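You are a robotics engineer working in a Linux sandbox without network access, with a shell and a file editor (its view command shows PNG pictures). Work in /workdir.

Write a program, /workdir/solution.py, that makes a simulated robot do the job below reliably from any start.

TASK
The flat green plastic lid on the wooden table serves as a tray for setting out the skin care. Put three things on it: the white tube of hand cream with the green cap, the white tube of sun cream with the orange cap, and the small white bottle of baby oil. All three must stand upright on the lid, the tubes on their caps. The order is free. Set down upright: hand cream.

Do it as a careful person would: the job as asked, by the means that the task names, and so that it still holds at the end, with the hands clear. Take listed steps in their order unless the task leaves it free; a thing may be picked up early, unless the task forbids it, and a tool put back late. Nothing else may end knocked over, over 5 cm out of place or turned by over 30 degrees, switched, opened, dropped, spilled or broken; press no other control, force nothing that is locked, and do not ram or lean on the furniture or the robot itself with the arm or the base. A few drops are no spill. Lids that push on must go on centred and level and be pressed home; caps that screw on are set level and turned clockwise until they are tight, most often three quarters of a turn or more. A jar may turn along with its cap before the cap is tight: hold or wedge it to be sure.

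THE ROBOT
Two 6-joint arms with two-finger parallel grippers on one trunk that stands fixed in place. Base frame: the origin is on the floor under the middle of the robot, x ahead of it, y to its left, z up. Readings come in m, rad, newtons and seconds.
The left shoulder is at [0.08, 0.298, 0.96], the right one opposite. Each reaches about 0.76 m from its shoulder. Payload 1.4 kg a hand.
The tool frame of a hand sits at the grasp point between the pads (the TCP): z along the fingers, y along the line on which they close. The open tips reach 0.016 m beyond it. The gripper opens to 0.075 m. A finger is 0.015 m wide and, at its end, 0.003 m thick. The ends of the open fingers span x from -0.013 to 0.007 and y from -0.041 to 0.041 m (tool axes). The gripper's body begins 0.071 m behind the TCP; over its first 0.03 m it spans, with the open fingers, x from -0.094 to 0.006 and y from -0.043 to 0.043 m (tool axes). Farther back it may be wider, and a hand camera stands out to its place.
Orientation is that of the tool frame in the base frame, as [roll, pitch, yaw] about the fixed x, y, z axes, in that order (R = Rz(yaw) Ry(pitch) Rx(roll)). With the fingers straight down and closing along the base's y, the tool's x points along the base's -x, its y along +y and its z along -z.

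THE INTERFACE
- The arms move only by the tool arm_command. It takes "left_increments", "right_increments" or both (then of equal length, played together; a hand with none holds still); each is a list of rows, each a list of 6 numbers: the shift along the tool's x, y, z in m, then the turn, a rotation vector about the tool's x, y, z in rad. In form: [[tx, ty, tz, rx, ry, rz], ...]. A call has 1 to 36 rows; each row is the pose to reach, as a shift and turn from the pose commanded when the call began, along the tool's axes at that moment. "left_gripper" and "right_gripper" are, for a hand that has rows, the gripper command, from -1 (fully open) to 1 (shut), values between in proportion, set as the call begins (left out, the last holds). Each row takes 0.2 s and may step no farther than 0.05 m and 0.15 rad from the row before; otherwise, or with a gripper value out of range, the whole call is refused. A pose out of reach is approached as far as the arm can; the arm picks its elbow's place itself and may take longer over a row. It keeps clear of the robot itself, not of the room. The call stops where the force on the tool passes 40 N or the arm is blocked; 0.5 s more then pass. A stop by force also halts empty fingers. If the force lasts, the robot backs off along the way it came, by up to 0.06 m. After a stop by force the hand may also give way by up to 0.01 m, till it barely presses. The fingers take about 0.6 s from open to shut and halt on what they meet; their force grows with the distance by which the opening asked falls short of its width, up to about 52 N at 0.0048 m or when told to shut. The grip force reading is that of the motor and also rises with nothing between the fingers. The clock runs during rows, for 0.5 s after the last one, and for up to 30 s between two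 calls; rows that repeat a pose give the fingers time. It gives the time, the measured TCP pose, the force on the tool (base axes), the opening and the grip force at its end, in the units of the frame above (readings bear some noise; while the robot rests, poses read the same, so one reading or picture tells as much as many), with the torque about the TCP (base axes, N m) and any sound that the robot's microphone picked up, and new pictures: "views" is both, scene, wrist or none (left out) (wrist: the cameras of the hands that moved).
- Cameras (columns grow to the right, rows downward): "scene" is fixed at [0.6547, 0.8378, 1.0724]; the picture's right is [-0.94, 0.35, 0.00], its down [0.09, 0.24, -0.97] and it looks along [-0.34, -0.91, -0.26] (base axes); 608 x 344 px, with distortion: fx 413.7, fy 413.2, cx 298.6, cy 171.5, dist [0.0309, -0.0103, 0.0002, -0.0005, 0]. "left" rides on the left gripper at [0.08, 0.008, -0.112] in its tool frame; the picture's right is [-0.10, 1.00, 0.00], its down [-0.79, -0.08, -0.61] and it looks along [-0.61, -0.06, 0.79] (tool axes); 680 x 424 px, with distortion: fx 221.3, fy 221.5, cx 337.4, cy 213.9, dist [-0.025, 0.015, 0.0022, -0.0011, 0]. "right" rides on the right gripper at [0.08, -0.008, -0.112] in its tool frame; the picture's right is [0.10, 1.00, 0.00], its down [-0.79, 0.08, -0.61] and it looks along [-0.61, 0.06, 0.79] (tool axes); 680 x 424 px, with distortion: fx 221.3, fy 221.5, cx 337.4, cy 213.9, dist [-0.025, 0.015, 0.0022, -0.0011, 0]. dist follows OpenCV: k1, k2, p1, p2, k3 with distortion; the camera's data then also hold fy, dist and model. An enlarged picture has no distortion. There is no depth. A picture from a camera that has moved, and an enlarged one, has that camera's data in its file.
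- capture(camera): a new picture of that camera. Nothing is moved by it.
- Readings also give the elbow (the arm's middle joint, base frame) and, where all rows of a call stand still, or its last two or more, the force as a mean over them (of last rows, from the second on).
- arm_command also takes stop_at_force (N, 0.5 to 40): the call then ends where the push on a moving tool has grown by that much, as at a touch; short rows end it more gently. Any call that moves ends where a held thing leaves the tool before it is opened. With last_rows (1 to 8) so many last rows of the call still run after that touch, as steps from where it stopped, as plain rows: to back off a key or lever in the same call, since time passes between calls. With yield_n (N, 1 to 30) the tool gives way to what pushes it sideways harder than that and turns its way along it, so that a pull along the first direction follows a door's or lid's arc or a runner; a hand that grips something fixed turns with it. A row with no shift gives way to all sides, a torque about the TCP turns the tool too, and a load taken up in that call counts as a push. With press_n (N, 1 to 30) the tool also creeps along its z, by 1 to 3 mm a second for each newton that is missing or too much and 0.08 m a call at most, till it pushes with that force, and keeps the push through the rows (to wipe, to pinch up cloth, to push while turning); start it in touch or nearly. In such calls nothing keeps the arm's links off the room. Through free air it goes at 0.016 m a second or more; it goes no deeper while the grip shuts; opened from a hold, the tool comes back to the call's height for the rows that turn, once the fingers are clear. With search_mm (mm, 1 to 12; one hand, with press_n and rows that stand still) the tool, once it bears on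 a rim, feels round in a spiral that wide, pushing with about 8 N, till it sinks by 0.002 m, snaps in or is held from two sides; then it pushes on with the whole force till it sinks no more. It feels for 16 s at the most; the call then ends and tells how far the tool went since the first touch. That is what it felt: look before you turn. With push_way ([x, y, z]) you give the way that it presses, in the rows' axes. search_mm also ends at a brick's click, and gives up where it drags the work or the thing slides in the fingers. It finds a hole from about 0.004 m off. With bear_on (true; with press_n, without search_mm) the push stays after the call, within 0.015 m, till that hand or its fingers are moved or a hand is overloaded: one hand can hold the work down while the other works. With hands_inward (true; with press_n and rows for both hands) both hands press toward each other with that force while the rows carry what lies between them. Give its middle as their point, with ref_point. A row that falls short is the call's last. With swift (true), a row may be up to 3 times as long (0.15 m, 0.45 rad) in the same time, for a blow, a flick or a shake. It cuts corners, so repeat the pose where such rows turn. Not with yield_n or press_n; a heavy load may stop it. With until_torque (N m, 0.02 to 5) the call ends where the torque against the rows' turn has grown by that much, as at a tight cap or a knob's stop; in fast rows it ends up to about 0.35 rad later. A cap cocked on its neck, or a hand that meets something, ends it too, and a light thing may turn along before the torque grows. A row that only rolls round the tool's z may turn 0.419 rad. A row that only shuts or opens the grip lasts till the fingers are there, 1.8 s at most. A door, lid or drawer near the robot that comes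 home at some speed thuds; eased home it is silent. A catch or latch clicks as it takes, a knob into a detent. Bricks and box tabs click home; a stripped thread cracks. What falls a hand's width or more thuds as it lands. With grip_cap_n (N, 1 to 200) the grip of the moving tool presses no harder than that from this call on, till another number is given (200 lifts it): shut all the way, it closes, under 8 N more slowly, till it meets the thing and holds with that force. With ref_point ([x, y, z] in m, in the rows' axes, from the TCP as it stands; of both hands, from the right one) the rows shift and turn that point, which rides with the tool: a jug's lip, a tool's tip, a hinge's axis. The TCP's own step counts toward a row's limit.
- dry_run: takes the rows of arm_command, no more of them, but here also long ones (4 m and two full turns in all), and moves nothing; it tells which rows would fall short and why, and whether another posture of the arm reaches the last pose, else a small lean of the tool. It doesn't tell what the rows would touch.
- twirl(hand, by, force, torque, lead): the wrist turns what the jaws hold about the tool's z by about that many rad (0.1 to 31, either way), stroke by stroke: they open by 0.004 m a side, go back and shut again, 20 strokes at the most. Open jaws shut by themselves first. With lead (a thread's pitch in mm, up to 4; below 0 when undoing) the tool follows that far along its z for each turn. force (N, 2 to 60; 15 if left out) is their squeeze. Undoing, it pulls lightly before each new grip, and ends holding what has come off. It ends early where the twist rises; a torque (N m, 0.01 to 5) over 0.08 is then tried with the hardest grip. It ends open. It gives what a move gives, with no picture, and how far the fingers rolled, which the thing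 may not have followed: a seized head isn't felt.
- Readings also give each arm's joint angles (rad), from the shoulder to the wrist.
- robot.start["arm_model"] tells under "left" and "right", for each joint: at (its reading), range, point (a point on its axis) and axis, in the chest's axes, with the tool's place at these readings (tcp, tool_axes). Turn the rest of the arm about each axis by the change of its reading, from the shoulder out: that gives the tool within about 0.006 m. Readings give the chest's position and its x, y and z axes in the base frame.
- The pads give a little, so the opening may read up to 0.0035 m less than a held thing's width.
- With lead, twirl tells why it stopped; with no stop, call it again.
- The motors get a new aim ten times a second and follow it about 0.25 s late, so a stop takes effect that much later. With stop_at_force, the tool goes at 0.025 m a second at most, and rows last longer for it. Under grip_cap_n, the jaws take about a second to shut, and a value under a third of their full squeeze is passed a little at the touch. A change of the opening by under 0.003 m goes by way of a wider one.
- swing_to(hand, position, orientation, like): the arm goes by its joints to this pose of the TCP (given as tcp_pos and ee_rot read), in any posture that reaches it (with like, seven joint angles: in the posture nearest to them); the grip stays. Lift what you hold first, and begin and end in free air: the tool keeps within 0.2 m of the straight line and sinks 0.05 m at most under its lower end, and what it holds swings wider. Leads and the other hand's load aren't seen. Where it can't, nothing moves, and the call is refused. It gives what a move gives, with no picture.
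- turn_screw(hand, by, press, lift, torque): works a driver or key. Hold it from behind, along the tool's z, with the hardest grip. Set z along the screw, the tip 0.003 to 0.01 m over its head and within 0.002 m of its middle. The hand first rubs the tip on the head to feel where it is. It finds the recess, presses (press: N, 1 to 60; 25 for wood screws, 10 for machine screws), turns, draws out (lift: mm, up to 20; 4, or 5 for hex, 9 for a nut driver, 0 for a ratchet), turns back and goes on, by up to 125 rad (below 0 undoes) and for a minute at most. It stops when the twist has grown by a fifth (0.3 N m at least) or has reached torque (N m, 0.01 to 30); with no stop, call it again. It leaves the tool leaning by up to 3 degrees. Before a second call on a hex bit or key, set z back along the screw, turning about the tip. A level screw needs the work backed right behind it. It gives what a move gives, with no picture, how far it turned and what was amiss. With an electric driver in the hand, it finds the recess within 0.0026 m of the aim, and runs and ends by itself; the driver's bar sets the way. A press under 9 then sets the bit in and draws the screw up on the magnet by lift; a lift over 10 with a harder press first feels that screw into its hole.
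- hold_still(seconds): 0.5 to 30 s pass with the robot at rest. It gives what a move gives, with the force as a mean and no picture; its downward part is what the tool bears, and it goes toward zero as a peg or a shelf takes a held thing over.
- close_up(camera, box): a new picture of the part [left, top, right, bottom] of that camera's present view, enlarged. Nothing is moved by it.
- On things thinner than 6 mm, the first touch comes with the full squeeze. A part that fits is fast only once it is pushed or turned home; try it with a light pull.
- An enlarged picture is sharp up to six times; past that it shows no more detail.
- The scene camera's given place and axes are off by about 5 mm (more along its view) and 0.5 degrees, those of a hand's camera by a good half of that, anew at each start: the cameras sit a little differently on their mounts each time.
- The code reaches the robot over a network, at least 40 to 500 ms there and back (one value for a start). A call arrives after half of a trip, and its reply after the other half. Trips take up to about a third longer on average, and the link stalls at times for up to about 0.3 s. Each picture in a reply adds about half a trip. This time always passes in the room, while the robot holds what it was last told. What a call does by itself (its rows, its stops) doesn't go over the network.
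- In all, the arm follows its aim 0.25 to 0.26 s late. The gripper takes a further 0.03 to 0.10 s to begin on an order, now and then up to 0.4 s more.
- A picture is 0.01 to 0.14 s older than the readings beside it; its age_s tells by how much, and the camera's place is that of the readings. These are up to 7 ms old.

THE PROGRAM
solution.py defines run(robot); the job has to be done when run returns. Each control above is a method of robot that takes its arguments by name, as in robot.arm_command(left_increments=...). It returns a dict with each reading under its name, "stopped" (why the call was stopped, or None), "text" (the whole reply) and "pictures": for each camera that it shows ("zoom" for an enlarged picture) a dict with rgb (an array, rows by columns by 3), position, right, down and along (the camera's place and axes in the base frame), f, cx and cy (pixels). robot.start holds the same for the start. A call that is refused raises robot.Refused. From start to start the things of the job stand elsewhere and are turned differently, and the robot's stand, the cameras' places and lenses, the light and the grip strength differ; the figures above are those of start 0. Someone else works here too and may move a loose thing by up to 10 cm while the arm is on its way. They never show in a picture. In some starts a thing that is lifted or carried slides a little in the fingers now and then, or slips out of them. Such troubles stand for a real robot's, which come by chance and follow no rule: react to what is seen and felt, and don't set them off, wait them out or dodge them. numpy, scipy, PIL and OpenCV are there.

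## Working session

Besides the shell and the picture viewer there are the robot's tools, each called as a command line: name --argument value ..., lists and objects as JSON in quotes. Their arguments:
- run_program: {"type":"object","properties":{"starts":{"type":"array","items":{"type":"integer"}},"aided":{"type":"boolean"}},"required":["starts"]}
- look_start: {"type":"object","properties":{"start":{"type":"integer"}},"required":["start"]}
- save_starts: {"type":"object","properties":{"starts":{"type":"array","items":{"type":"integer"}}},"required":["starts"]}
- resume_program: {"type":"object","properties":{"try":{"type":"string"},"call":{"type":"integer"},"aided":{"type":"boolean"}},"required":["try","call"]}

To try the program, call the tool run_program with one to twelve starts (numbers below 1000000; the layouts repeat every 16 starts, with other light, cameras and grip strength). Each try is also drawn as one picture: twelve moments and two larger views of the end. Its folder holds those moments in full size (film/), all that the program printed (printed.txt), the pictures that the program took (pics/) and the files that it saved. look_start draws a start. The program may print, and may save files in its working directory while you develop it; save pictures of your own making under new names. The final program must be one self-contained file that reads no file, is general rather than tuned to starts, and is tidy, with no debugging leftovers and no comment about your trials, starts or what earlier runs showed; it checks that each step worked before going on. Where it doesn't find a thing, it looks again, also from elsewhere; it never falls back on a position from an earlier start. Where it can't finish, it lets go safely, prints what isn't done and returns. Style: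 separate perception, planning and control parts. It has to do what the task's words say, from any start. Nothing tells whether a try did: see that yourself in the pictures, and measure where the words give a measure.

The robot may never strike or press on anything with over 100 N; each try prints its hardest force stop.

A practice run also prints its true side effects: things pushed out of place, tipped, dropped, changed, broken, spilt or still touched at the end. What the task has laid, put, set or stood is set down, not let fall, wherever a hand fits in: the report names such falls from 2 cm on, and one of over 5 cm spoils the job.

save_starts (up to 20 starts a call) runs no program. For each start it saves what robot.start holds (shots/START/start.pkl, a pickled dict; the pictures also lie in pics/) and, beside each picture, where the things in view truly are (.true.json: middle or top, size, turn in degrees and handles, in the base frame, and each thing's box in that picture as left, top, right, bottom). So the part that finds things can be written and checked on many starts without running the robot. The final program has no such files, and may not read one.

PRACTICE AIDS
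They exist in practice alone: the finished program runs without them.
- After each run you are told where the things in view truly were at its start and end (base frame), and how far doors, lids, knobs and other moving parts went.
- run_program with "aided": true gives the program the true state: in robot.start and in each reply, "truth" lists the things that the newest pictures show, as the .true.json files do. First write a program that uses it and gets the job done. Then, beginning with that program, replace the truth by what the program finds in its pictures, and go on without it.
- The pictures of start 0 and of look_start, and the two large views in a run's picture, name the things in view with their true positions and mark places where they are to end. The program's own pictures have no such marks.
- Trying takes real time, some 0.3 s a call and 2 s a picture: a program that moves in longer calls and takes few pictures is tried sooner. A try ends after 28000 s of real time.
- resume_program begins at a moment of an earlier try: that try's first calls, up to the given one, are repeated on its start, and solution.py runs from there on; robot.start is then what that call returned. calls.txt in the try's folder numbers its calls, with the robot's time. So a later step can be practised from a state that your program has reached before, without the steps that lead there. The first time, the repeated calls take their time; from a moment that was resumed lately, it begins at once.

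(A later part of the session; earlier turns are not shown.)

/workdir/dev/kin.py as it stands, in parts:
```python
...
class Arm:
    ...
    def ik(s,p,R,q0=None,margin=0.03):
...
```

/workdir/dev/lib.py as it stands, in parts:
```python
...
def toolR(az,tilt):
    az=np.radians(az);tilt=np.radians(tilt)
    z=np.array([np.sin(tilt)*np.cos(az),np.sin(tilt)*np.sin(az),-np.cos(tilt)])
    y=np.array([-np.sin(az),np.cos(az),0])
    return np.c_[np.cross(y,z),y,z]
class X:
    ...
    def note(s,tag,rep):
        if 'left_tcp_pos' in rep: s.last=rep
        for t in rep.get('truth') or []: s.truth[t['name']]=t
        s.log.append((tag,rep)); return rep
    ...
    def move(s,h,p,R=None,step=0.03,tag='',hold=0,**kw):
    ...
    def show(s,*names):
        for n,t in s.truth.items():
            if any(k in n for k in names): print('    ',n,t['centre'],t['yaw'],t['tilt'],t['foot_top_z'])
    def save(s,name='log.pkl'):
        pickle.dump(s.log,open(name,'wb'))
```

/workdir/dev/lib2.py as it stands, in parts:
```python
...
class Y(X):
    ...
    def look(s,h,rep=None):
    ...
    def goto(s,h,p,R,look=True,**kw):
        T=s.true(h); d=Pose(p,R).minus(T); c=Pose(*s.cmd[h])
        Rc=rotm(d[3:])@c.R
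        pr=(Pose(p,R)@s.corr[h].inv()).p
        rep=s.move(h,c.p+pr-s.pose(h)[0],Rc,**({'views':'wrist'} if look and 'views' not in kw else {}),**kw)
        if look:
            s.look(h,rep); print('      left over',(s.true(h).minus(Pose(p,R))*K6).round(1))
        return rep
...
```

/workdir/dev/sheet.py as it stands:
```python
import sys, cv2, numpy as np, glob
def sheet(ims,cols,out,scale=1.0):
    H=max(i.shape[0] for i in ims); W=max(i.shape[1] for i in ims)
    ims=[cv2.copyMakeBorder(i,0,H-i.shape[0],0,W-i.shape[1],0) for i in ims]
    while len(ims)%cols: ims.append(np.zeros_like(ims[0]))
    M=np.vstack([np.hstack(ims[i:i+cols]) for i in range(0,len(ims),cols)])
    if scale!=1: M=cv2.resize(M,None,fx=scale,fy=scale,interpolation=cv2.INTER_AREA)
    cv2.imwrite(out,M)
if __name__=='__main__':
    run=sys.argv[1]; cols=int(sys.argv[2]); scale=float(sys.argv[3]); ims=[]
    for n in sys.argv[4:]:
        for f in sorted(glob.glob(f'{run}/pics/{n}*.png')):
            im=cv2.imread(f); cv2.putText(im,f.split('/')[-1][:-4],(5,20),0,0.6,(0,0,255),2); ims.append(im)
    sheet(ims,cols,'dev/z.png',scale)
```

```bash
cd /workdir; grep -v "look:" runs/003_start0/printed.txt | cut -c1-210 | head -92
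```

```text
up left t 1.7 cmd [0.3  0.2  1.05] err [-0.4  0.1 -3. ] rot [0.1 0.9 0.4] F [2.2, -0.1, 1.1] gap 0.0751 0.1 None
===== hand cream tube skew 0.0 height 0.097
pre left t 4.5 cmd [ 0.3945 -0.0144  0.9981] err [-1.6287  2.5248  0.9368] rot [ 0.   0.2 -0.3] F [-5.0, 6.4, -2.5] gap 0.0751 0.1 None
      left over [ 0.9 11.9 -5.   2.4 -1.9 -1.5]
pre2 left t 6.3 cmd [ 0.4446 -0.0374  0.9125] err [-2.5569  3.0912  0.6275] rot [ 0.7  0.  -0.1] F [0.3, -0.6, 0.7] gap 0.0751 0.1 None
      left over [ 0.1 -0.7 -0.7  0.8  0.   0.1]
pre3 left t 8.1 cmd [ 0.4758 -0.0438  0.8751] err [-2.4959  2.7517  1.6732] rot [0.4 0.  0.5] F [-6.7, 7.3, 0.6] gap 0.0751 0.0 None
      left over [-0.9 -0.   2.8 -0.6  0.2  0.9]
at left t 9.6 cmd [ 0.4889 -0.0468  0.8568] err [-2.7179  2.1569  2.4809] rot [-0.   0.   0.4] F [-4.0, 3.7, -0.4] gap 0.0751 0.0 None
      left over [-0.  -1.   0.6 -0.4  0.2  0.1]
     hand cream tube [0.489, -0.029, 0.822] -13.0 0 [0.752, 0.892]
close left t 14.7 cmd [ 0.4889 -0.0468  0.8568] err [-0.8179  0.7569  3.4809] rot [ 0.1 -0.3  0.3] F [-1.8, 2.0, 1.3] gap 0.0212 19.6 None
     hand cream tube [0.488, -0.034, 0.822] -16.0 0 [0.752, 0.892]
lift left t 16.4 cmd [ 0.487  -0.0445  0.8902] err [ -4.6015   4.0662 -15.7762] rot [1.3 1.3 0.2] F [0.8, -0.7, -3.6] gap 0.0212 19.5 None
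      left over [ -5.7   3.7 -19.1   1.1   1.8  -0.4]
     hand cream tube [0.481, -0.028, 0.835] -16.0 3 [0.764, 0.907]
over left t 19.6 cmd [0.5617 0.1013 0.9096] err [ -4.7822   3.1815 -13.2485] rot [0.7 2.  0.5] F [4.0, -1.6, -1.9] gap 0.0212 20.4 None
      left over [-4.4 -3.5  1.3 -2.7  1.5  0.7]
     hand cream tube [0.553, 0.111, 0.858] -22.0 2 [0.787, 0.929]
low left t 20.9 cmd [0.5656 0.1043 0.8928] err [-0.3463  1.1073  3.7834] rot [-0.3  0.2  0.5] F [0.7, -0.1, 1.1] gap 0.0212 19.5 None
      left over [ 5.  -1.5 16.9 -1.  -1.9 -0. ]
     hand cream tube [0.564, 0.114, 0.859] -23.0 2 [0.788, 0.93]
low left t 23.4 cmd [0.561  0.1056 0.8635] err [1.6346 0.4092 9.2151] rot [-0.4 -0.7  0.3] F [-0.4, 0.5, 2.5] gap 0.0212 19.2 None
      left over [ 2.5 -1.   5.8 -0.2 -1.1 -0.3]
     hand cream tube [0.561, 0.116, 0.836] -23.0 1 [0.765, 0.906]
low left t 25.1 cmd [0.5588 0.1065 0.8496] err [ 8.4433 -2.3308 22.7291] rot [-1.1 -2.9  0. ] F [-3.1, 2.2, 4.6] gap 0.0212 19.6 None
      left over [ 7.2 -2.7 13.9 -0.6 -2.2 -0.3]
     hand cream tube [0.565, 0.114, 0.836] -23.0 4 [0.765, 0.908]
open left t 27.2 cmd [0.5588 0.1065 0.8496] err [ 9.0433 -2.3308 23.8291] rot [-1.2 -3.1 -0. ] F [2.6, -0.9, 0.8] gap 0.0746 0.0 None
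     hand cream tube [0.562, 0.116, 0.835] -23.0 0 [0.765, 0.905]
back left t 29.1 cmd [0.491  0.1312 0.9109] err [-1.3818  1.8259 -7.3613] rot [-1.2 -2.7  0.1] F [1.0, -0.9, -1.9] gap 0.0746 0.0 None
      left over [ -9.4  -0.5 -33.5   0.3   0.2   0.7]
     hand cream tube [0.562, 0.116, 0.835] -23.0 0 [0.765, 0.905]
up left t 30.9 cmd [0.491  0.1312 1.0109] err [ -7.3818   4.1259 -11.6613] rot [-0.9 -2.   0. ] F [-2.6, 2.4, -3.6] gap 0.0746 0.0 None
===== sun cream tube skew -90.0 height 0.08
pre left t 32.7 cmd [0.2861 0.1426 1.    ] err [ -3.5658   1.4725 -11.422 ] rot [-1.7 -3.4  0. ] F [1.1, 1.5, -1.7] gap 0.0746 0.0 None
      left over [ 5.6 -1.1 -1.   0.  -1.6 -0.5]
pre2 left t 34.5 cmd [0.3241 0.1157 0.9098] err [-1.4857  0.5584 -8.7839] rot [-1.1 -3.6 -0.3] F [-0.7, 1.2, 1.7] gap 0.0746 0.1 None
      left over [ 1.3  2.3  5.4  0.5 -0.  -0.8]
pre3 left t 36.4 cmd [0.3499 0.0961 0.8662] err [ -3.5327   1.9345 -11.3459] rot [-0.7 -2.6 -0.3] F [-1.9, 3.2, 2.5] gap 0.0746 0.0 None
      left over [-2.9  3.3 -0.6  0.3  1.2 -0.2]
at left t 38.1 cmd [0.3635 0.0858 0.8517] err [-1.0247  2.0622 -9.8673] rot [-1.  -2.8 -0.1] F [-0.5, 2.0, 1.7] gap 0.0746 0.0 None
      left over [ 2.8  0.4  1.4 -0.3  0.   0.4]
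     sun cream tube [0.358, 0.105, 0.822] 57.0 0 [0.752, 0.892]
close left t 41.5 cmd [0.3635 0.0858 0.8517] err [-0.5247  1.9622 -9.7673] rot [-1.  -2.8 -0.1] F [-2.4, 1.7, 0.4] gap 0.0547 19.9 None
     sun cream tube [0.358, 0.104, 0.822] 57.0 0 [0.752, 0.892]
lift left t 43.3 cmd [0.3601 0.0855 0.8851] err [ -4.6699   5.3235 -17.9814] rot [-0.3 -1.6  0.1] F [-0.5, 0.7, -1.4] gap 0.0547 20.1 None
      left over [ -2.   -0.6 -11.4   0.9   0.9   0.6]
     sun cream tube [0.349, 0.107, 0.847] 56.0 2 [0.776, 0.918]
over left t 47.1 cmd [0.569  0.207  0.8967] err [-5.7135  0.1369 -2.7376] rot [-0.8 -2.7 -0.3] F [-5.9, 1.0, -1.6] gap 0.0547 20.3 None
      left over [ -3.2 -10.6  17.3  -2.1  -0.9  -0.8]
     sun cream tube [0.554, 0.212, 0.874] 78.0 2 [0.803, 0.945]
low left t 48.9 cmd [0.5725 0.2173 0.8641] err [-3.8911 -1.1555 -0.4842] rot [-1.5 -2.4 -0.1] F [-7.7, 1.7, -0.2] gap 0.0547 20.1 None
      left over [ 1.9 -1.2  2.6 -1.1 -0.1  0.3]
     sun cream tube [0.559, 0.221, 0.844] 79.0 1 [0.774, 0.915]
low left t 50.7 cmd [0.5705 0.2183 0.8493] err [ 1.4644 -1.1744  5.7611] rot [-1.7 -3.3  0.1] F [0.6, 0.6, 2.3] gap 0.0547 20.0 None
      left over [ 5.   1.2  5.9 -0.2 -0.8  0.4]
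     sun cream tube [0.563, 0.223, 0.836] 79.0 1 [0.765, 0.906]
low left t 52.5 cmd [0.5656 0.217  0.8353] err [ 9.7131 -1.2288 19.2068] rot [-2.2 -5.4  0.3] F [-1.8, 0.4, 5.5] gap 0.0547 20.0 None
      left over [ 8.7  0.5 13.9 -0.3 -2.3  0.3]
     sun cream tube [0.565, 0.223, 0.836] 79.0 1 [0.765, 0.906]
open left t 54.9 cmd [0.5656 0.217  0.8353] err [4.9131 0.1712 5.5068] rot [-1.7 -3.9  0.2] F [-0.2, 0.4, 2.0] gap 0.0752 0.2 None
     sun cream tube [0.564, 0.224, 0.835] 79.0 0 [0.765, 0.905]
back left t 56.8 cmd [0.4987 0.2262 0.9114] err [-1.0663  1.5898 -7.9055] rot [-1.3 -2.9  0.1] F [-1.0, 0.7, -0.8] gap 0.0752 0.1 None
      left over [ -3.   -0.  -13.5   0.7   1.   -0. ]
     sun cream tube [0.564, 0.224, 0.835] 79.0 0 [0.765, 0.905]
up left t 58.7 cmd [0.4987 0.2262 1.0114] err [ -8.4663   3.4898 -13.2055] rot [-1.1 -2.1  0.2] F [-3.9, 0.6, -4.0] gap 0.0752 0.1 None
===== baby oil bottle skew 3.0 height 0.08
pre left t 60.7 cmd [0.2659 0.3293 0.9987] err [  0.8337   1.256  -16.206 ] rot [-1.  -3.2 -0.4] F [3.1, -2.4, 1.1] gap 0.0752 0.1 None
      left over [12.8 -7.9 -8.4 -0.9 -1.1 -1.3]
pre2 left t 62.0 cmd [0.304  0.346  0.9158] err [-37.7288 -15.2977  65.9045] rot [-1.8 -4.3 -1.7] F [1.1, -2.3, 1.2] gap 0.0752 0.1 None
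      left over [-38.1 -16.2  82.   -0.9  -1.3  -1.4]
pre3 left t 63.2 cmd [0.3741 0.3677 0.7954] err [-107.9153  -36.9587  186.2249] rot [-2.6 -5.5 -3.1] F [0.7, -0.6, 2.0] gap 0.0752 0.0 None
      left over [-70.1 -22.  120.4  -0.9  -1.2  -1.3]
at left t 64.5 cmd [0.4572 0.3918 0.6596] err [-190.9523  -61.0697  321.9281] rot [-3.5 -6.8 -4.4] F [0.8, -0.8, 1.7] gap 0.0752 0.0 None
      left over [-82.9 -24.3 135.6  -0.9  -1.2  -1.3]
     baby oil bottle [0.346, 0.356, 0.818] -167.0 0 [0.752, 0.885]
close left t 70.5 cmd [0.4572 0.3918 0.6596] err [-191.1523  -61.3697  320.0281] rot [-3.5 -6.7 -4.3] F [0.4, -0.6, 1.9] gap 0.0002 11.8 None
     baby oil bottle [0.346, 0.356, 0.818] -167.0 0 [0.752, 0.885]
lift left t 74.3 cmd [0.5406 0.4162 0.5608] err [-184.0206  -76.4194  325.2984] rot [-3.9 -5.9 -4.7] F [-4.4, 0.4, -0.9] gap 0.0002 11.7 None
      left over [  5.9 -15.5   9.2  -0.3   1.3  -0.2]
     baby oil bottle [0.347, 0.357, 0.819] -167.0 1 [0.752, 0.886]
over left t 77.8 cmd [0.7485 0.4053 0.5517] err [-181.9713  -88.5084  354.7393] rot [-3.9 -7.1 -4.2] F [-8.6, 1.0, -0.9] gap 0.0002 11.9 None
      left over [-0.7 -8.8 30.9  0.6 -1.   1.3]
     baby oil bottle [0.346, 0.356, 0.818] -167.0 0 [0.752, 0.885]
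low left t 79.8 cmd [0.7492 0.414  0.5057] err [-175.5011  -94.8329  358.3362] rot [-3.7 -7.2 -4.3] F [-3.4, -0.6, 2.2] gap 0.0002 11.5 None
      left over [ 5.8 -8.6  3.4  0.3 -0.3 -0.5]
     baby oil bottle [0.346, 0.356, 0.818] -167.0 0 [0.752, 0.885]
low left t 81.7 cmd [0.7434 0.4228 0.4902] err [-171.8206  -95.4927  357.6702] rot [-3.5 -7.3 -4.3] F [4.3, -1.0, 2.2] gap 0.0002 11.9 None
      left over [ 2.9 -1.1 -1.2 -0.2 -0.1  0.3]
     baby oil bottle [0.346, 0.356, 0.818] -167.0 0 [0.752, 0.885]
low left t 83.1 cmd [0.7406 0.4238 0.4834] err [-170.7622  -95.6846  357.0896] rot [-3.4 -7.1 -4.3] F [-5.0, -0.4, 1.8] gap 0.0002 11.5 None
```

```bash
cd /workdir; python3 - <<'E'
import pickle
L=pickle.load(open('runs/003_start0/log.pkl','rb'))
std=set(L[0][1].keys())
for i,(tag,r) in enumerate(L):
    ex=[l for l in r['text'].split('\n') if l.split(':')[0] not in std and 'joints allow' not in l and 'times; it has' not in l]
    if ex: print(i,tag,ex)
print([ (i,t) for i,(t,r) in enumerate(L) if t=='zoom'])
E
ls runs/003_start0/pics | grep zoom.png | tr '\n' ' '; python3 dev/sheet.py runs/003_start0 3 0.8 '*zoom'
```

```text
2 cap ['taken']
7 close ['left_mean force: [-2.2, 1.81, 0.62]', 'right_mean force: [0.2, 0.16, 0.05]']
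16 open ['left_mean force: [2.1, -0.93, 1.04]', "left hand out of reach, approached as far as the arm can: row 1 (row 1: the arm can't take that pose from this posture; short by 0.0 m and 0.052 rad)", 'right_mean force: [-0.06, 0.11, -0.13]']
23 close ['left_mean force: [-2.63, 2.31, 0.48]', 'right_mean force: [0.04, -0.16, 0.08]']
32 open ['left_mean force: [-1.14, 0.27, 2.27]', 'right_mean force: [0.0, 0.18, -0.03]']
35 pre ["left hand out of reach, approached as far as the arm can: row 7 (row 7: the arm would meet the robot's body; short by 0.006 m and 0.0 rad)"]
36 pre2 ["left hand out of reach, approached as far as the arm can: row 1 (row 1: the arm would meet the robot's body; short by 0.022 m and 0.0 rad)"]
37 pre3 ["left hand out of reach, approached as far as the arm can: row 1 (row 1: the arm would meet the robot's body; short by 0.014 m and 0.0 rad)"]
38 at ["left hand out of reach, approached as far as the arm can: row 1 (row 1: the arm would meet the robot's body; short by 0.01 m and 0.0 rad)"]
39 close ['left_mean force: [0.43, 0.18, 1.21]', 'right_mean force: [0.08, 0.06, -0.03]']
48 open ['left_mean force: [-1.06, -0.43, 1.3]', 'right_mean force: [0.06, -0.05, -0.01]']
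[(8, 'zoom'), (10, 'zoom'), (15, 'zoom'), (24, 'zoom'), (26, 'zoom'), (31, 'zoom'), (40, 'zoom'), (42, 'zoom'), (47, 'zoom')]
010_zoom.png 012_zoom.png 018_zoom.png 030_zoom.png 033_zoom.png 039_zoom.png 051_zoom.png 053_zoom.png 060_zoom.png 
```

View /workdir/dev/z.png

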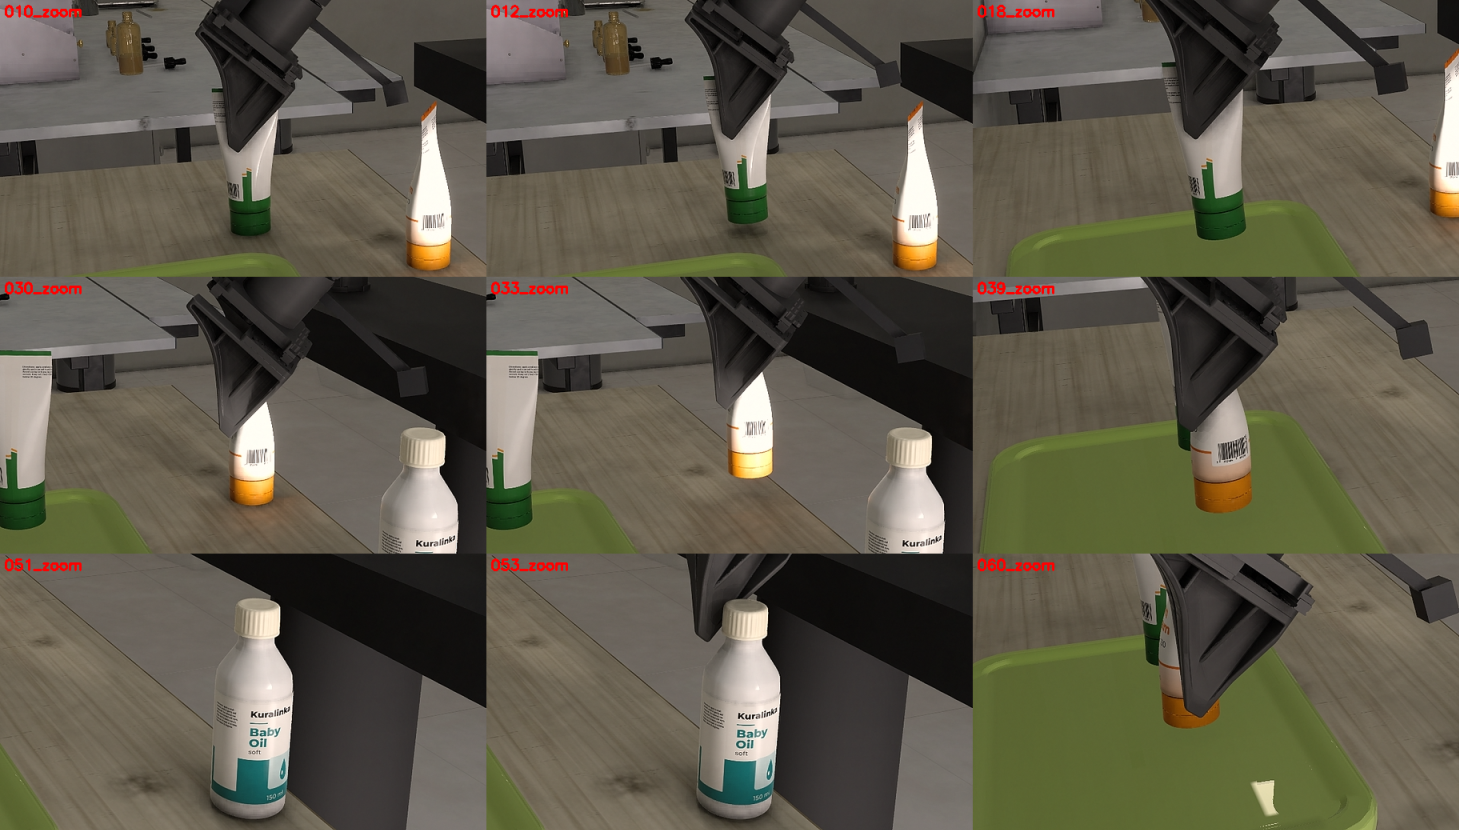

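```bash
cd /workdir
cat > dev/e3.py <<'E'
def run(robot):
    x=X(robot); h='left'
    def dry(*poses):
        p0,R0=x.cmd[h]
        rows=[list(map(float,np.r_[R0.T@(np.array(p)-p0),Rot.from_matrix(R0.T@R).as_rotvec()])) for p,R in poses]
        try: r=robot.dry_run(left_increments=rows)
        except robot.Refused as e: return 'REFUSED '+str(e)
        return r
    r=robot.swing_to(hand=h,position=[0.4,0.3,1.05],orientation=list(Rot.from_matrix(toolR(0,40)).as_euler('xyz'))); x.note('sw',r); print(r['text'])
    x.cmd[h]=(np.array([0.4,0.3,1.05]),toolR(0,40))
    print(dry(([0.45,0.3,0.9],toolR(0,40))))
    print(dry(([0.45,0.3,0.9],toolR(0,40)),([0.2,0.3,0.9],toolR(0,40)),([0.9,0.3,0.9],toolR(0,40))))
    for tilt,az,y in [(40,0,0.3),(40,-45,0.05),(20,0,0.3),(50,0,0.3),(40,0,0.0),(40,20,0.45),(40,60,0.3)]:
        for z in [0.8,0.84,0.88,0.92,0.96,1.0,1.05,1.1]:
            R=toolR(az,tilt)
            r=dry(([0.45,y,z],R),([0.15,y,z],R))
            print(tilt,az,y,z,r['text'][:230] if isinstance(r,dict) else r)
    rng=np.random.default_rng(0); D=[]
    for i in range(60):
        if i%3==0: p=np.array([rng.uniform(.38,.58),rng.uniform(0.05,.4),rng.uniform(.95,1.0)]); R=toolR(np.degrees(np.arctan2(p[1]-.3,p[0]-.06))+rng.uniform(-25,25),rng.uniform(35,45))
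        else: p=p+rng.normal(size=3)*[0.012,0.012,0.012]
        r=x.move(h,p,R,tag='m',hold=0); D.append((p,R,r))
    pickle.dump((robot.start['arm_model'],D),open('fr.pkl','wb'))
    # side views of the gripper
    for az in (-30,60):
        x.move(h,[0.45,0.4,0.95],toolR(az,0),tag='side')
        x.note('z',robot.close_up(camera='scene',box=[150,0,400,170]))
    x.save()
E
cat dev/lib.py dev/e3.py > solution.py
```

```text
(no output)
```

run_program --starts '[0]'

```text
start 0: the program ran to its end; ended at 88 s after 123 calls; force stops 0; side effects: none; picture: runs/004_start0/film.png
truly, at the start (base frame, m): hand cream tube middle [0.489, -0.029, 0.822], turned -13.0 degrees; green box lid middle [0.6, 0.228, 0.759], turned -90.0 degrees; sun cream tube middle [0.358, 0.105, 0.822], turned 57.0 degrees; baby oil bottle middle [0.346, 0.356, 0.818], turned -167.0 degrees; lid middle [0.346, 0.356, 0.879], turned -167.0 degrees; clamp light button middle [0.253, 0.573, 0.846], slid to -0.0 (shut 0.0, open 0.003)
truly, at the end (base frame, m): hand cream tube middle [0.489, -0.029, 0.822], turned -13.0 degrees; green box lid middle [0.6, 0.228, 0.759], turned -90.0 degrees; sun cream tube middle [0.358, 0.105, 0.822], turned 57.0 degrees; baby oil bottle middle [0.346, 0.356, 0.818], turned -167.0 degrees; lid middle [0.346, 0.356, 0.879], turned -167.0 degrees; clamp light button middle [0.253, 0.573, 0.846], slid to -0.0 (shut 0.0, open 0.003)
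truly, parts that move: clamp light button slides from 0 (shut) to 3 (open) mm: -0 at the start, -0 to -0 on the way, -0 at the end
 -1.0, 0.7] gap 0.0751 0.0 None
m left t 62.9 cmd [0.3766 0.3588 0.9494] err [ 1.6154  0.671  -0.4022] rot [0.2 0.4 0.4] F [4.1, -0.4, 2.7] gap 0.0751 0.1 None
m left t 63.8 cmd [0.3702 0.356  0.9712] err [-0.7245  0.5048 -4.9999] rot [0.1 0.7 0.2] F [-3.0, -0.5, -4.1] gap 0.0751 0.0 None
m left t 66.1 cmd [0.5563 0.2287 0.9672] err [-0.1614  0.8527  2.7852] rot [-0.2 -0.3 -0.2] F [-9.2, 3.0, -3.3] gap 0.0751 0.0 None
m left t 66.9 cmd [0.5691 0.2293 0.9782] err [ 0.3353 -0.1193  2.8854] rot [-0.2 -0.4 -0.1] F [-8.8, 2.2, -4.0] gap 0.0751 0.0 None
m left t 67.8 cmd [0.5735 0.2367 0.9764] err [-0.416  -0.8776  2.6117] rot [ 0.  -0.3  0.3] F [-8.9, 1.3, -2.7] gap 0.0751 0.0 None
m left t 69.4 cmd [0.5296 0.3512 0.9624] err [ 0.2503  0.2545 -4.6573] rot [-0.1  0.9  0.3] F [4.8, 0.0, 0.5] gap 0.0751 0.0 None
m left t 70.5 cmd [0.5171 0.3586 0.96  ] err [ 0.3646  0.597  -4.0534] rot [-0.1  0.8  0.3] F [5.1, 0.6, 0.8] gap 0.0751 0.1 None
m left t 71.3 cmd [0.5119 0.3648 0.9542] err [ 0.107  -0.5411 -4.6344] rot [-0.1  1.   0.3] F [5.0, 0.4, 1.0] gap 0.0751 0.0 None
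m left t 73.2 cmd [0.4188 0.2341 0.9762] err [ 1.574   2.1922 -0.1717] rot [0.  0.4 0.6] F [-0.2, 1.1, -0.1] gap 0.0751 0.1 None
m left t 74.0 cmd [0.4319 0.2335 0.9728] err [-4.4679  2.0995 -2.1742] rot [-0.   0.8  0.5] F [-4.5, -0.4, -2.8] gap 0.0751 0.0 None
m left t 74.8 cmd [0.4516 0.2181 0.9657] err [-3.9869  0.7913 -0.8463] rot [-0.1  0.5  0. ] F [-5.1, 1.0, -1.8] gap 0.0751 0.1 None
m left t 76.5 cmd [0.4175 0.2854 0.9598] err [ 3.1985 -2.0843  1.0446] rot [ 0.2 -0.4 -0.7] F [4.5, -0.9, -0.3] gap 0.0751 0.0 None
m left t 77.3 cmd [0.4263 0.2951 0.954 ] err [-2.2537 -0.758   0.7612] rot [ 0.2  0.1 -0. ] F [-6.0, -0.9, -2.0] gap 0.0751 0.0 None
m left t 78.2 cmd [0.4282 0.2795 0.9484] err [-0.1138  1.1538  3.4229] rot [ 0.1 -0.4 -0.4] F [-1.4, 0.5, 0.6] gap 0.0751 0.0 None
m left t 79.6 cmd [0.3976 0.1883 0.9937] err [-0.0536  1.4179 -5.0761] rot [0.1 0.8 0.4] F [-1.5, 1.0, -4.6] gap 0.0751 0.2 None
m left t 80.5 cmd [0.3952 0.1951 0.9936] err [ 2.5925 -1.2719 -0.6896] rot [-0.1  0.   0.1] F [2.2, -2.0, 1.1] gap 0.0751 0.1 None
m left t 81.6 cmd [0.3885 0.1847 1.0304] err [ 0.3269  0.8395 -5.582 ] rot [ 0.2  0.6 -0.2] F [0.0, 1.0, -4.4] gap 0.0751 0.0 None
side left t 84.0 cmd [0.45 0.4  0.95] err [ 0.1 -2.3  2.1] rot [-0.5 -0.4 -0. ] F [-10.6, -1.8, -3.8] gap 0.0751 0.0 None
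side left t 87.7 cmd [0.45 0.4  0.95] err [-0.3 -1.2 -3.9] rot [-0.4  0.7 -0.4] F [-2.4, -2.1, -1.7] gap 0.0751 0.1 None
```

```bash
cd /workdir; grep -v "^m left" runs/004_start0/printed.txt | sed -n '20,90p' | cut -c1-420 | sed 's/left hand out of reach, approached as far as the arm can//; s/the arm would meet the robot.s body/BODY/' | awk 'NR<4{print;next}{print substr($0,1,150)}'; python3 - <<'E'
import pickle,sys
sys.path.insert(0,'dev')
from kin import *
np.set_printoptions(precision=0,suppress=True,linewidth=200)
am,D=pickle.load(open('runs/004_start0/fr.pkl','rb'))
a=Arm({'arm_model':am,'chest position':[0,0,0.96]},'left')
u,_,vt=np.linalg.svd(a.R); a.R=u@vt
prev=None
for p,R,r in D[:45]:
    qc=a.ik(p,R); qm=a.ik(np.array(r['left_tcp_pos']),Rot.from_euler('xyz',r['left_ee_rot']).as_matrix()); qr=np.array(r['left_joint angles'])[a.idx]
    if prev is not None: print('dqc',(qc-prev[0])*1000,'dqm',(qm-prev[1])*1000,'lag',(qc-qm)*1000,'rd',(qr-qm)*1000)
    prev=(qc,qm)
E
python3 dev/sheet.py runs/004_start0 2 1 '*zoom'
```

```text
{'stopped': None, 'text': 'every row is in reach', 'every row is in reach': '', 'pictures': {}}
{'stopped': None, 'text': "left hand would fall short: row 2, 3 (row 2: BODY; short by 0.083 m and 0.0 rad; no clear posture reaches the last pose from here)", 'left hand would fall short': "row 2, 3 (row 2: the arm would meet the robot's body; short by 0.083 m and 0.0 rad; no clear posture reaches the last pose from here)", 'pictures': {}}
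40 0 0.3 0.8 left hand would fall short: row 2 (row 2: BODY; short by 0.172 m and 0.0 rad; no clear posture reaches the last pose from here)
40 0 0.3 0.84 left hand would fall short: row 2 (row 2: BODY; short by 0.109 m and 0.0 rad; no clear posture reaches the last pose from here)
40 0 0.3 0.88 left hand would fall short: row 2 (row 2: BODY; short by 0.126 m and 0.0 rad; no clear posture reaches the last pose from here)
40 0 0.3 0.92 left hand would fall short: row 2 (row 2: BODY; short by 0.137 m and 0.0 rad; no clear posture reaches the last pose from here)
40 0 0.3 0.96 left hand would fall short: row 2 (row 2: BODY; short by 0.125 m and 0.0 rad; no clear posture reaches the last pose from here; it does 
40 0 0.3 1.0 left hand would fall short: row 2 (row 2: BODY; short by 0.071 m and 0.0 rad; no clear posture reaches the last pose from here; it does w
40 0 0.3 1.05 every row is in reach
40 0 0.3 1.1 every row is in reach
40 -45 0.05 0.8 left hand would fall short: row 2 (row 2: BODY; short by 0.126 m and 0.0 rad; no clear posture reaches the last pose from here)
40 -45 0.05 0.84 left hand would fall short: row 2 (row 2: BODY; short by 0.067 m and 0.0 rad; no clear posture reaches the last pose from here)
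40 -45 0.05 0.88 every row is in reach
40 -45 0.05 0.92 every row is in reach
40 -45 0.05 0.96 every row is in reach
40 -45 0.05 1.0 every row is in reach
40 -45 0.05 1.05 every row is in reach
40 -45 0.05 1.1 every row is in reach
20 0 0.3 0.8 left hand would fall short: row 2 (row 2: BODY; short by 0.092 m and 0.0 rad; no clear posture reaches the last pose from here)
20 0 0.3 0.84 left hand would fall short: row 2 (row 2: BODY; short by 0.105 m and 0.0 rad; no clear posture reaches the last pose from here)
20 0 0.3 0.88 left hand would fall short: row 2 (row 2: BODY; short by 0.116 m and 0.0 rad; no clear posture reaches the last pose from here)
20 0 0.3 0.92 left hand would fall short: row 2 (row 2: BODY; short by 0.1 m and 0.0 rad; no clear posture reaches the last pose from here; it does wi
20 0 0.3 0.96 left hand would fall short: row 2 (row 2: BODY; short by 0.055 m and 0.0 rad; no clear posture reaches the last pose from here; it does 
20 0 0.3 1.0 every row is in reach
20 0 0.3 1.05 left hand would fall short: row 2 (row 2: joint 4 at its end (1 is at the shoulder); short by 0.011 m and 0.0 rad; no clear posture reac
20 0 0.3 1.1 left hand would fall short: row 1, 2 (row 1: joint 4 at its end (1 is at the shoulder); short by 0.004 m and 0.017 rad; no clear posture 
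50 0 0.3 0.8 left hand would fall short: row 2 (row 2: BODY; short by 0.174 m and 0.0 rad; no clear posture reaches the last pose from here)
50 0 0.3 0.84 left hand would fall short: row 2 (row 2: BODY; short by 0.175 m and 0.0 rad; no clear posture reaches the last pose from here)
50 0 0.3 0.88 left hand would fall short: row 2 (row 2: BODY; short by 0.114 m and 0.0 rad; no clear posture reaches the last pose from here)
50 0 0.3 0.92 left hand would fall short: row 2 (row 2: BODY; short by 0.139 m and 0.0 rad; no clear posture reaches the last pose from here)
50 0 0.3 0.96 left hand would fall short: row 2 (row 2: BODY; short by 0.141 m and 0.0 rad; no clear posture reaches the last pose from here; it does 
50 0 0.3 1.0 left hand would fall short: row 2 (row 2: BODY; short by 0.114 m and 0.0 rad; no clear posture reaches the last pose from here; it does w
50 0 0.3 1.05 every row is in reach
50 0 0.3 1.1 every row is in reach
40 0 0.0 0.8 left hand would fall short: row 2 (row 2: BODY; short by 0.171 m and 0.0 rad; no clear posture reaches the last pose from here)
40 0 0.0 0.84 left hand would fall short: row 2 (row 2: BODY; short by 0.038 m and 0.0 rad; no clear posture reaches the last pose from here)
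40 0 0.0 0.88 every row is in reach
40 0 0.0 0.92 every row is in reach
40 0 0.0 0.96 every row is in reach
40 0 0.0 1.0 every row is in reach
40 0 0.0 1.05 every row is in reach
40 0 0.0 1.1 left hand would fall short: row 1, 2 (row 1: joint 4 at its end (1 is at the shoulder); short by 0.004 m and 0.0 rad; no clear posture re
40 20 0.45 0.8 left hand would fall short: row 2 (row 2: BODY; short by 0.168 m and 0.0 rad; no clear posture reaches the last pose from here)
40 20 0.45 0.84 left hand would fall short: row 2 (row 2: BODY; short by 0.088 m and 0.0 rad; no clear posture reaches the last pose from here)
40 20 0.45 0.88 every row is in reach
40 20 0.45 0.92 every row is in reach
40 20 0.45 0.96 every row is in reach
40 20 0.45 1.0 every row is in reach
40 20 0.45 1.05 every row is in reach
40 20 0.45 1.1 every row is in reach
40 60 0.3 0.8 left hand would fall short: row 2 (row 2: BODY; short by 0.111 m and 0.0 rad; no clear posture reaches the last pose from here)
40 60 0.3 0.84 left hand would fall short: row 2 (row 2: BODY; short by 0.07 m and 0.0 rad; no clear posture reaches the last pose from here)
40 60 0.3 0.88 left hand would fall short: row 2 (row 2: BODY; short by 0.047 m and 0.0 rad; no clear posture reaches the last pose from here)
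40 60 0.3 0.92 left hand would fall short: row 2 (row 2: BODY; short by 0.052 m and 0.0 rad; no clear posture reaches the last pose from here)
40 60 0.3 0.96 left hand would fall short: row 2 (row 2: joint 4 at its end (1 is at the shoulder); short by 0.031 m and 0.0 rad; no clear posture rea
40 60 0.3 1.0 left hand would fall short: row 2 (row 2: joint 4 at its end (1 is at the shoulder); short by 0.053 m and 0.0 rad; no clear posture reac
40 60 0.3 1.05 left hand would fall short: row 2 (row 2: joint 4 at its end (1 is at the shoulder); short by 0.096 m and 0.0 rad; no clear posture rea
40 60 0.3 1.1 left hand would fall short: row 2 (row 2: joint 4 at its end (1 is at the shoulder); short by 0.185 m and 0.0 rad; no clear posture reac
side left t 84.0 cmd [0.45 0.4  0.95] err [ 0.1 -2.3  2.1] rot [-0.5 -0.4 -0. ] F [-10.6, -1.8, -3.8] gap 0.0751 0.0 None
side left t 87.7 cmd [0.45 0.4  0.95] err [-0.3 -1.2 -3.9] rot [-0.4  0.7 -0.4] F [-2.4, -2.1, -1.7] gap 0.0751 0.1 None
dqc [-40.  -3. -44.  58. -25. -33.] dqm [-35.  -0. -49.  52. -27. -35.] lag [ -5.  12. -16.  13. -10.  -5.] rd [ 0.  1. -0. -1.  2.  0.]
dqc [ 42. -15.  53. -49.  26.  35.] dqm [ 37.   0.  36. -34.  18.  27.] lag [ 0. -3.  2. -2. -1.  3.] rd [-1.  0. -1.  0. -2. -1.]
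dqc [-359. -502.  509.   54.  485.  584.] dqm [-357. -495.  501.   47.  475.  579.] lag [ -1. -10.  10.   4.   8.   7.] rd [-0. -1. -0.  0. -1. -0.]
dqc [ 12. -31.   4.  28.   7.  10.] dqm [  6. -30.   4.  25.   4.   8.] lag [  5. -10.  10.   8.  11.   9.] rd [ 0. -0.  0. -0.  1. -0.]
dqc [ 10.  40. -97.  59.   6.   8.] dqm [ 12.  26. -82.  61.   6.  10.] lag [ 3.  4. -6.  5. 11.  7.] rd [-0. -1.  2. -1. -0.  0.]
dqc [ 112.  359. -317. -199. -249. -308.] dqm [ 112.  347. -303. -195. -231. -295.] lag [  3.  15. -21.   1.  -8.  -6.] rd [-1. -1.  0. -1. -1. -2.]
dqc [ 16. -42.  39.   2.  11.  12.] dqm [ 16. -15.  14.   3.   1.   2.] lag [  3. -12.   4.   0.   2.   3.] rd [ 1. -0.  0. -1.  1.  0.]
dqc [  9. -44.  57. -14.   6.   6.] dqm [  9. -44.  55.  -7.   5.   5.] lag [  2. -12.   6.  -6.   4.   4.] rd [ 0. -0. -1.  1. -0.  0.]
dqc [  86.  159. -134.   -9.   60.   60.] dqm [  87.  137. -116.  -19.   63.   62.] lag [  1.  10. -12.   4.   2.   2.] rd [ 0. -1.  2. -1.  0.  1.]
dqc [-49.  39.  11. -49. -34. -35.] dqm [-45.  39.   4. -38. -25. -28.] lag [-2.  9. -5. -7. -7. -5.] rd [ 0. -0. -0.  1.  2.  0.]
dqc [ -43.   57. -114.   59.  -30.  -31.] dqm [ -43.   55. -107.   42.  -31.  -34.] lag [ -2.  11. -12.  10.  -5.  -2.] rd [-0. -1.  2. -1.  1. -0.]
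dqc [-181. -236.  219.  159.  148.  180.] dqm [-180. -217.  207.  160.  137.  172.] lag [-3. -8.  0.  9.  5.  5.] rd [-2. -2.  3. -1. -1. -2.]
dqc [ -6.  70. -23. -48.  -3.  -5.] dqm [ -9.  51.  -6. -40.  -3.  -3.] lag [  1.  12. -16.   1.   5.   4.] rd [ 1. -1.  2. -1.  0.  1.]
dqc [-22.  18.  42. -61. -13. -18.] dqm [-20.  19.  19. -55.  -4.  -8.] lag [-1. 10.  6. -5. -4. -6.] rd [-0. -1. -0. -1. -1. -0.]
dqc [ 373. -241.   21.  242. -220. -312.] dqm [ 369. -223.   37.  232. -217. -311.] lag [  3.  -8. -10.   5.  -8.  -7.] rd [ 1.  1. -0. -0.  1.  2.]
dqc [ 49.  -9. -73.  76.  28.  41.] dqm [ 51. -13. -70.  71.  17.  32.] lag [  1.  -4. -13.  10.   3.   2.] rd [ 1.  0.  2. -1. -0.  1.]
dqc [ -8. -26.  36. -10.  -4.  -6.] dqm [ -3. -25.  19.   0.  -0.  -1.] lag [-3. -5.  5.  0. -1. -3.] rd [-1. -0. -2.  1. -2. -0.]
dqc [-558.   10.  187. -264. -141. -136.] dqm [-562.   -3.  188. -257. -138. -136.] lag [ 1.  8.  4. -7. -3. -3.] rd [ 1. -0. -0.  0.  0.  0.]
dqc [-29.  51. -20. -24. -18. -24.] dqm [-26.  53.  -3. -23. -13. -21.] lag [ -3.   6. -14.  -9.  -8.  -5.] rd [-1.  0.  0. -0. -0.  0.]
dqc [ 68.  65. -31. -49.  43.  55.] dqm [ 61.  64. -36. -51.  29.  45.] lag [ 4.  7. -9. -7.  6.  5.] rd [-1. -1.  1. -1.  1.  1.]
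dqc [235.  -4. -63.   1. 277. 325.] dqm [233.   1. -61.  -9. 272. 325.] lag [  6.   2. -11.   4.  10.   4.] rd [-0. -1. -0. -1.  2. -0.]
dqc [ 40.  -6.  68. -61.  27.  29.] dqm [ 39.   1.  48. -53.  27.  28.] lag [ 8. -4.  9. -5. 10.  5.] rd [ 0.  0. -1.  1. -1. -0.]
dqc [-21.  16. -80.  63. -14. -15.] dqm [-11.   3. -61.  48.  -5.  -5.] lag [ -2.   9. -10.  10.   0.  -5.] rd [ 1.  1. -1.  1.  1.  2.]
dqc [-100.  387. -380.   -5.  230.  239.] dqm [ -99.  382. -378.   -6.  223.  226.] lag [ -3.  14. -13.  11.   7.   8.] rd [ 1.  1. -0. -0. -1.  1.]
dqc [ -9. -41.   9.  30.  -6.  -7.] dqm [-10.  -7.  -3.  34.   0.  -0.] lag [ -2. -20.   0.   7.   1.   1.] rd [ 0. -1.  2. -1. -1. -1.]
dqc [ 17.  16.  42. -54.  12.  13.] dqm [ 10.   2.  33. -40.   7.   7.] lag [ 6. -6.  9. -7.  5.  7.] rd [-0. -1.  1. -1. -2. -1.]
dqc [ -30. -510.  365.  199. -433. -477.] dqm [ -22. -504.  362.  186. -417. -463.] lag [ -3. -12.  13.   7. -10.  -7.] rd [-1. -0. -0.  0. -0. -1.]
dqc [ 55.  35.   3. -44.  35.  43.] dqm [ 49.  14.   7. -29.  24.  31.] lag [ 3.  9.  9. -8.  0.  4.] rd [ 1. -1. -0. -0.  1.  2.]
dqc [ 89.  22. -38.   9.  57.  68.] dqm [ 91.  25. -22.  -1.  55.  68.] lag [ 1.  5. -8.  2.  2.  5.] rd [-1.  0. -1.  0. -0. -1.]
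dqc [ 478.  486. -539.  -18.   82.   95.] dqm [ 479.  478. -532.  -26.   85.  101.] lag [  0.  13. -15.  10.  -1.  -1.] rd [ 0. -1.  3. -1. -0. -1.]
dqc [-25. -66.  60.   6. -18. -18.] dqm [-19. -37.  43.   6. -10. -11.] lag [ -6. -16.   2.  11.  -9.  -9.] rd [ 1.  1. -0. -0. -0. -2.]
dqc [-40.  13. -56.  44. -28. -29.] dqm [-44.   0. -40.  42. -30. -30.] lag [ -1.  -3. -14.  12.  -6.  -7.] rd [-1. -1.  1. -0.  2.  0.]
dqc [-14. -68. 202.  26. 271. 356.] dqm [-14. -55. 175.  36. 258. 342.] lag [ -2. -16.  12.   2.   6.   7.] rd [-2. -2.  2. -2. -1. -1.]
dqc [ 10. -60. 106. -44.   6.   9.] dqm [  5. -65. 111. -34.   5.   7.] lag [  3. -12.   8.  -8.   7.   9.] rd [-1. -1. -1.  1. -1. -1.]
dqc [ 44. -22.  14.  18.  25.  37.] dqm [ 44. -22.  16.   4.  24.  37.] lag [  4. -12.   6.   6.   8.   9.] rd [ 1.  1.  0.  1. -0.  0.]
dqc [-472. -148.   94.   38.   28.   22.] dqm [-467. -148.  110.   34.   35.   23.] lag [ -1. -12. -11.   9.   1.   8.] rd [-0.  0.  0. -1.  2.  0.]
dqc [  80.   57. -128.   92.   46.   69.] dqm [  76.   39. -131.   91.   42.   70.] lag [ 3.  7. -8. 11.  5.  7.] rd [ 1.  0. -0. -0.  2.  1.]
dqc [-15.  13. -32.  15.  -8. -13.] dqm [ -9.  11. -32.  14.  -2.  -5.] lag [-4.  9. -9. 12. -1. -1.] rd [ 1.  1. -3.  2.  1.  1.]
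dqc [-108. -316.  420.  -88. -132. -153.] dqm [-106. -296.  402.  -67. -129. -143.] lag [ -5. -11.   9.  -9.  -4. -11.] rd [-1.  0.  0. -1. -0. -1.]
dqc [-51. -34.  43. -17. -28. -43.] dqm [-51. -37.  45. -18. -25. -51.] lag [-4. -8.  7. -8. -7. -3.] rd [ 0.  0. -0. -1. -1. -1.]
dqc [ 39.   5.  20. -18.  21.  33.] dqm [ 32.  -1.  24. -23.  10.  23.] lag [ 2. -2.  3. -4.  4.  6.] rd [-1.  1. -1.  3. -0.  0.]
dqc [-113.   41.   35. -172. -274. -381.] dqm [-107.   33.   33. -171. -262. -372.] lag [-3.  6.  5. -5. -7. -3.] rd [-0.  2. -1.  1.  0.  0.]
dqc [ -44. -105.   98.   10.  -28.  -35.] dqm [-43. -87.  93.   9. -24. -33.] lag [ -4. -12.  10.  -4. -11.  -5.] rd [-2.  0.  0. -1. -1. -2.]
dqc [  6. -43. -56.  99.   3.   4.] dqm [  3. -45. -38.  88.  -1.   0.] lag [-1. -9. -8.  6. -7. -1.] rd [ 0. -1.  0. -0.  0. -1.]
```

View /workdir/dev/z.png

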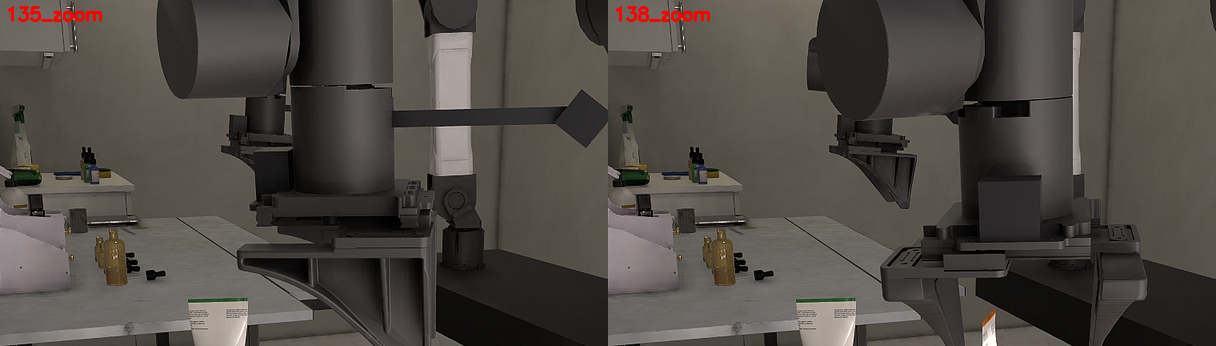

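```bash
cd /workdir
cat > dev/e4.py <<'E'
def run(robot):
    x=Y(robot); h='left'
    x.move(h,[0.3,0.2,1.05],toolR(-20,20),tag='up'); x.look(h)
    name='hand cream tube'
    def test(name,az,tilt,height,back,cap):
        t=x.truth[name]; F=np.array(t['centre'][:2]+[t['foot_top_z'][0]]); R=toolR(az,tilt); fw=np.array([np.cos(np.radians(az)),np.sin(np.radians(az)),0])
        print('=====',name,'skew',(t['yaw']-az+90)%180-90,'height',height,'cap',cap); x.show(name)
        G=F+[0,0,height]-back*fw
        x.goto(h,G-fw*0.02+[0,0,0.1],R,tag='pre',grip=-1,step=0.04)
        x.goto(h,G-fw*0.01+[0,0,0.03],R,tag='pre2',step=0.02)
        x.goto(h,G,R,tag='at',step=0.01,look=False)
        x.goto(h,G,R,tag='at',step=0.01,look=False)
        x.held=name
        x.move(h,*x.cmd[h],hold=3,grip=1,grip_cap_n=cap,tag='close',views='wrist'); x.show(name)
        p=x.cmd[h][0]
        x.move(h,p+[0,0,0.05],tag='lift',step=0.01,hold=10,views='wrist'); x.show(name)
        x.move(h,p+[0.05,0,0.05],tag='carry',step=0.025)
        x.move(h,p+[0,0,0.05],tag='carry',step=0.025,hold=25,views='wrist'); x.show(name)
        x.move(h,p+[0,0,-0.003],tag='down',step=0.005)
        x.move(h,*x.cmd[h],hold=2,grip=-1,tag='open',views='wrist'); x.show(name)
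        x.held=None
        x.move(h,p+[0,0,0.11]-fw*0.02,tag='up')
    for skew,cap in [(20,20),(35,20),(50,20),(65,20),(75,20),(45,40)]:
        yaw=x.truth[name]['yaw']
        az=min([yaw+s*skew+k*180 for s in (1,-1) for k in (-1,0,1)],key=lambda a:abs(a+30))
        test(name,az,40,0.093,0.005,cap)
    x.move(h,[0.36,0.2,1.0],toolR(0,30),tag='up')
    test('baby oil bottle',10,30,0.085,0.0,20)
    x.save()
E
cat dev/lib.py dev/per0.py dev/lib2.py dev/e4.py > solution.py
```

```text
(no output)
```

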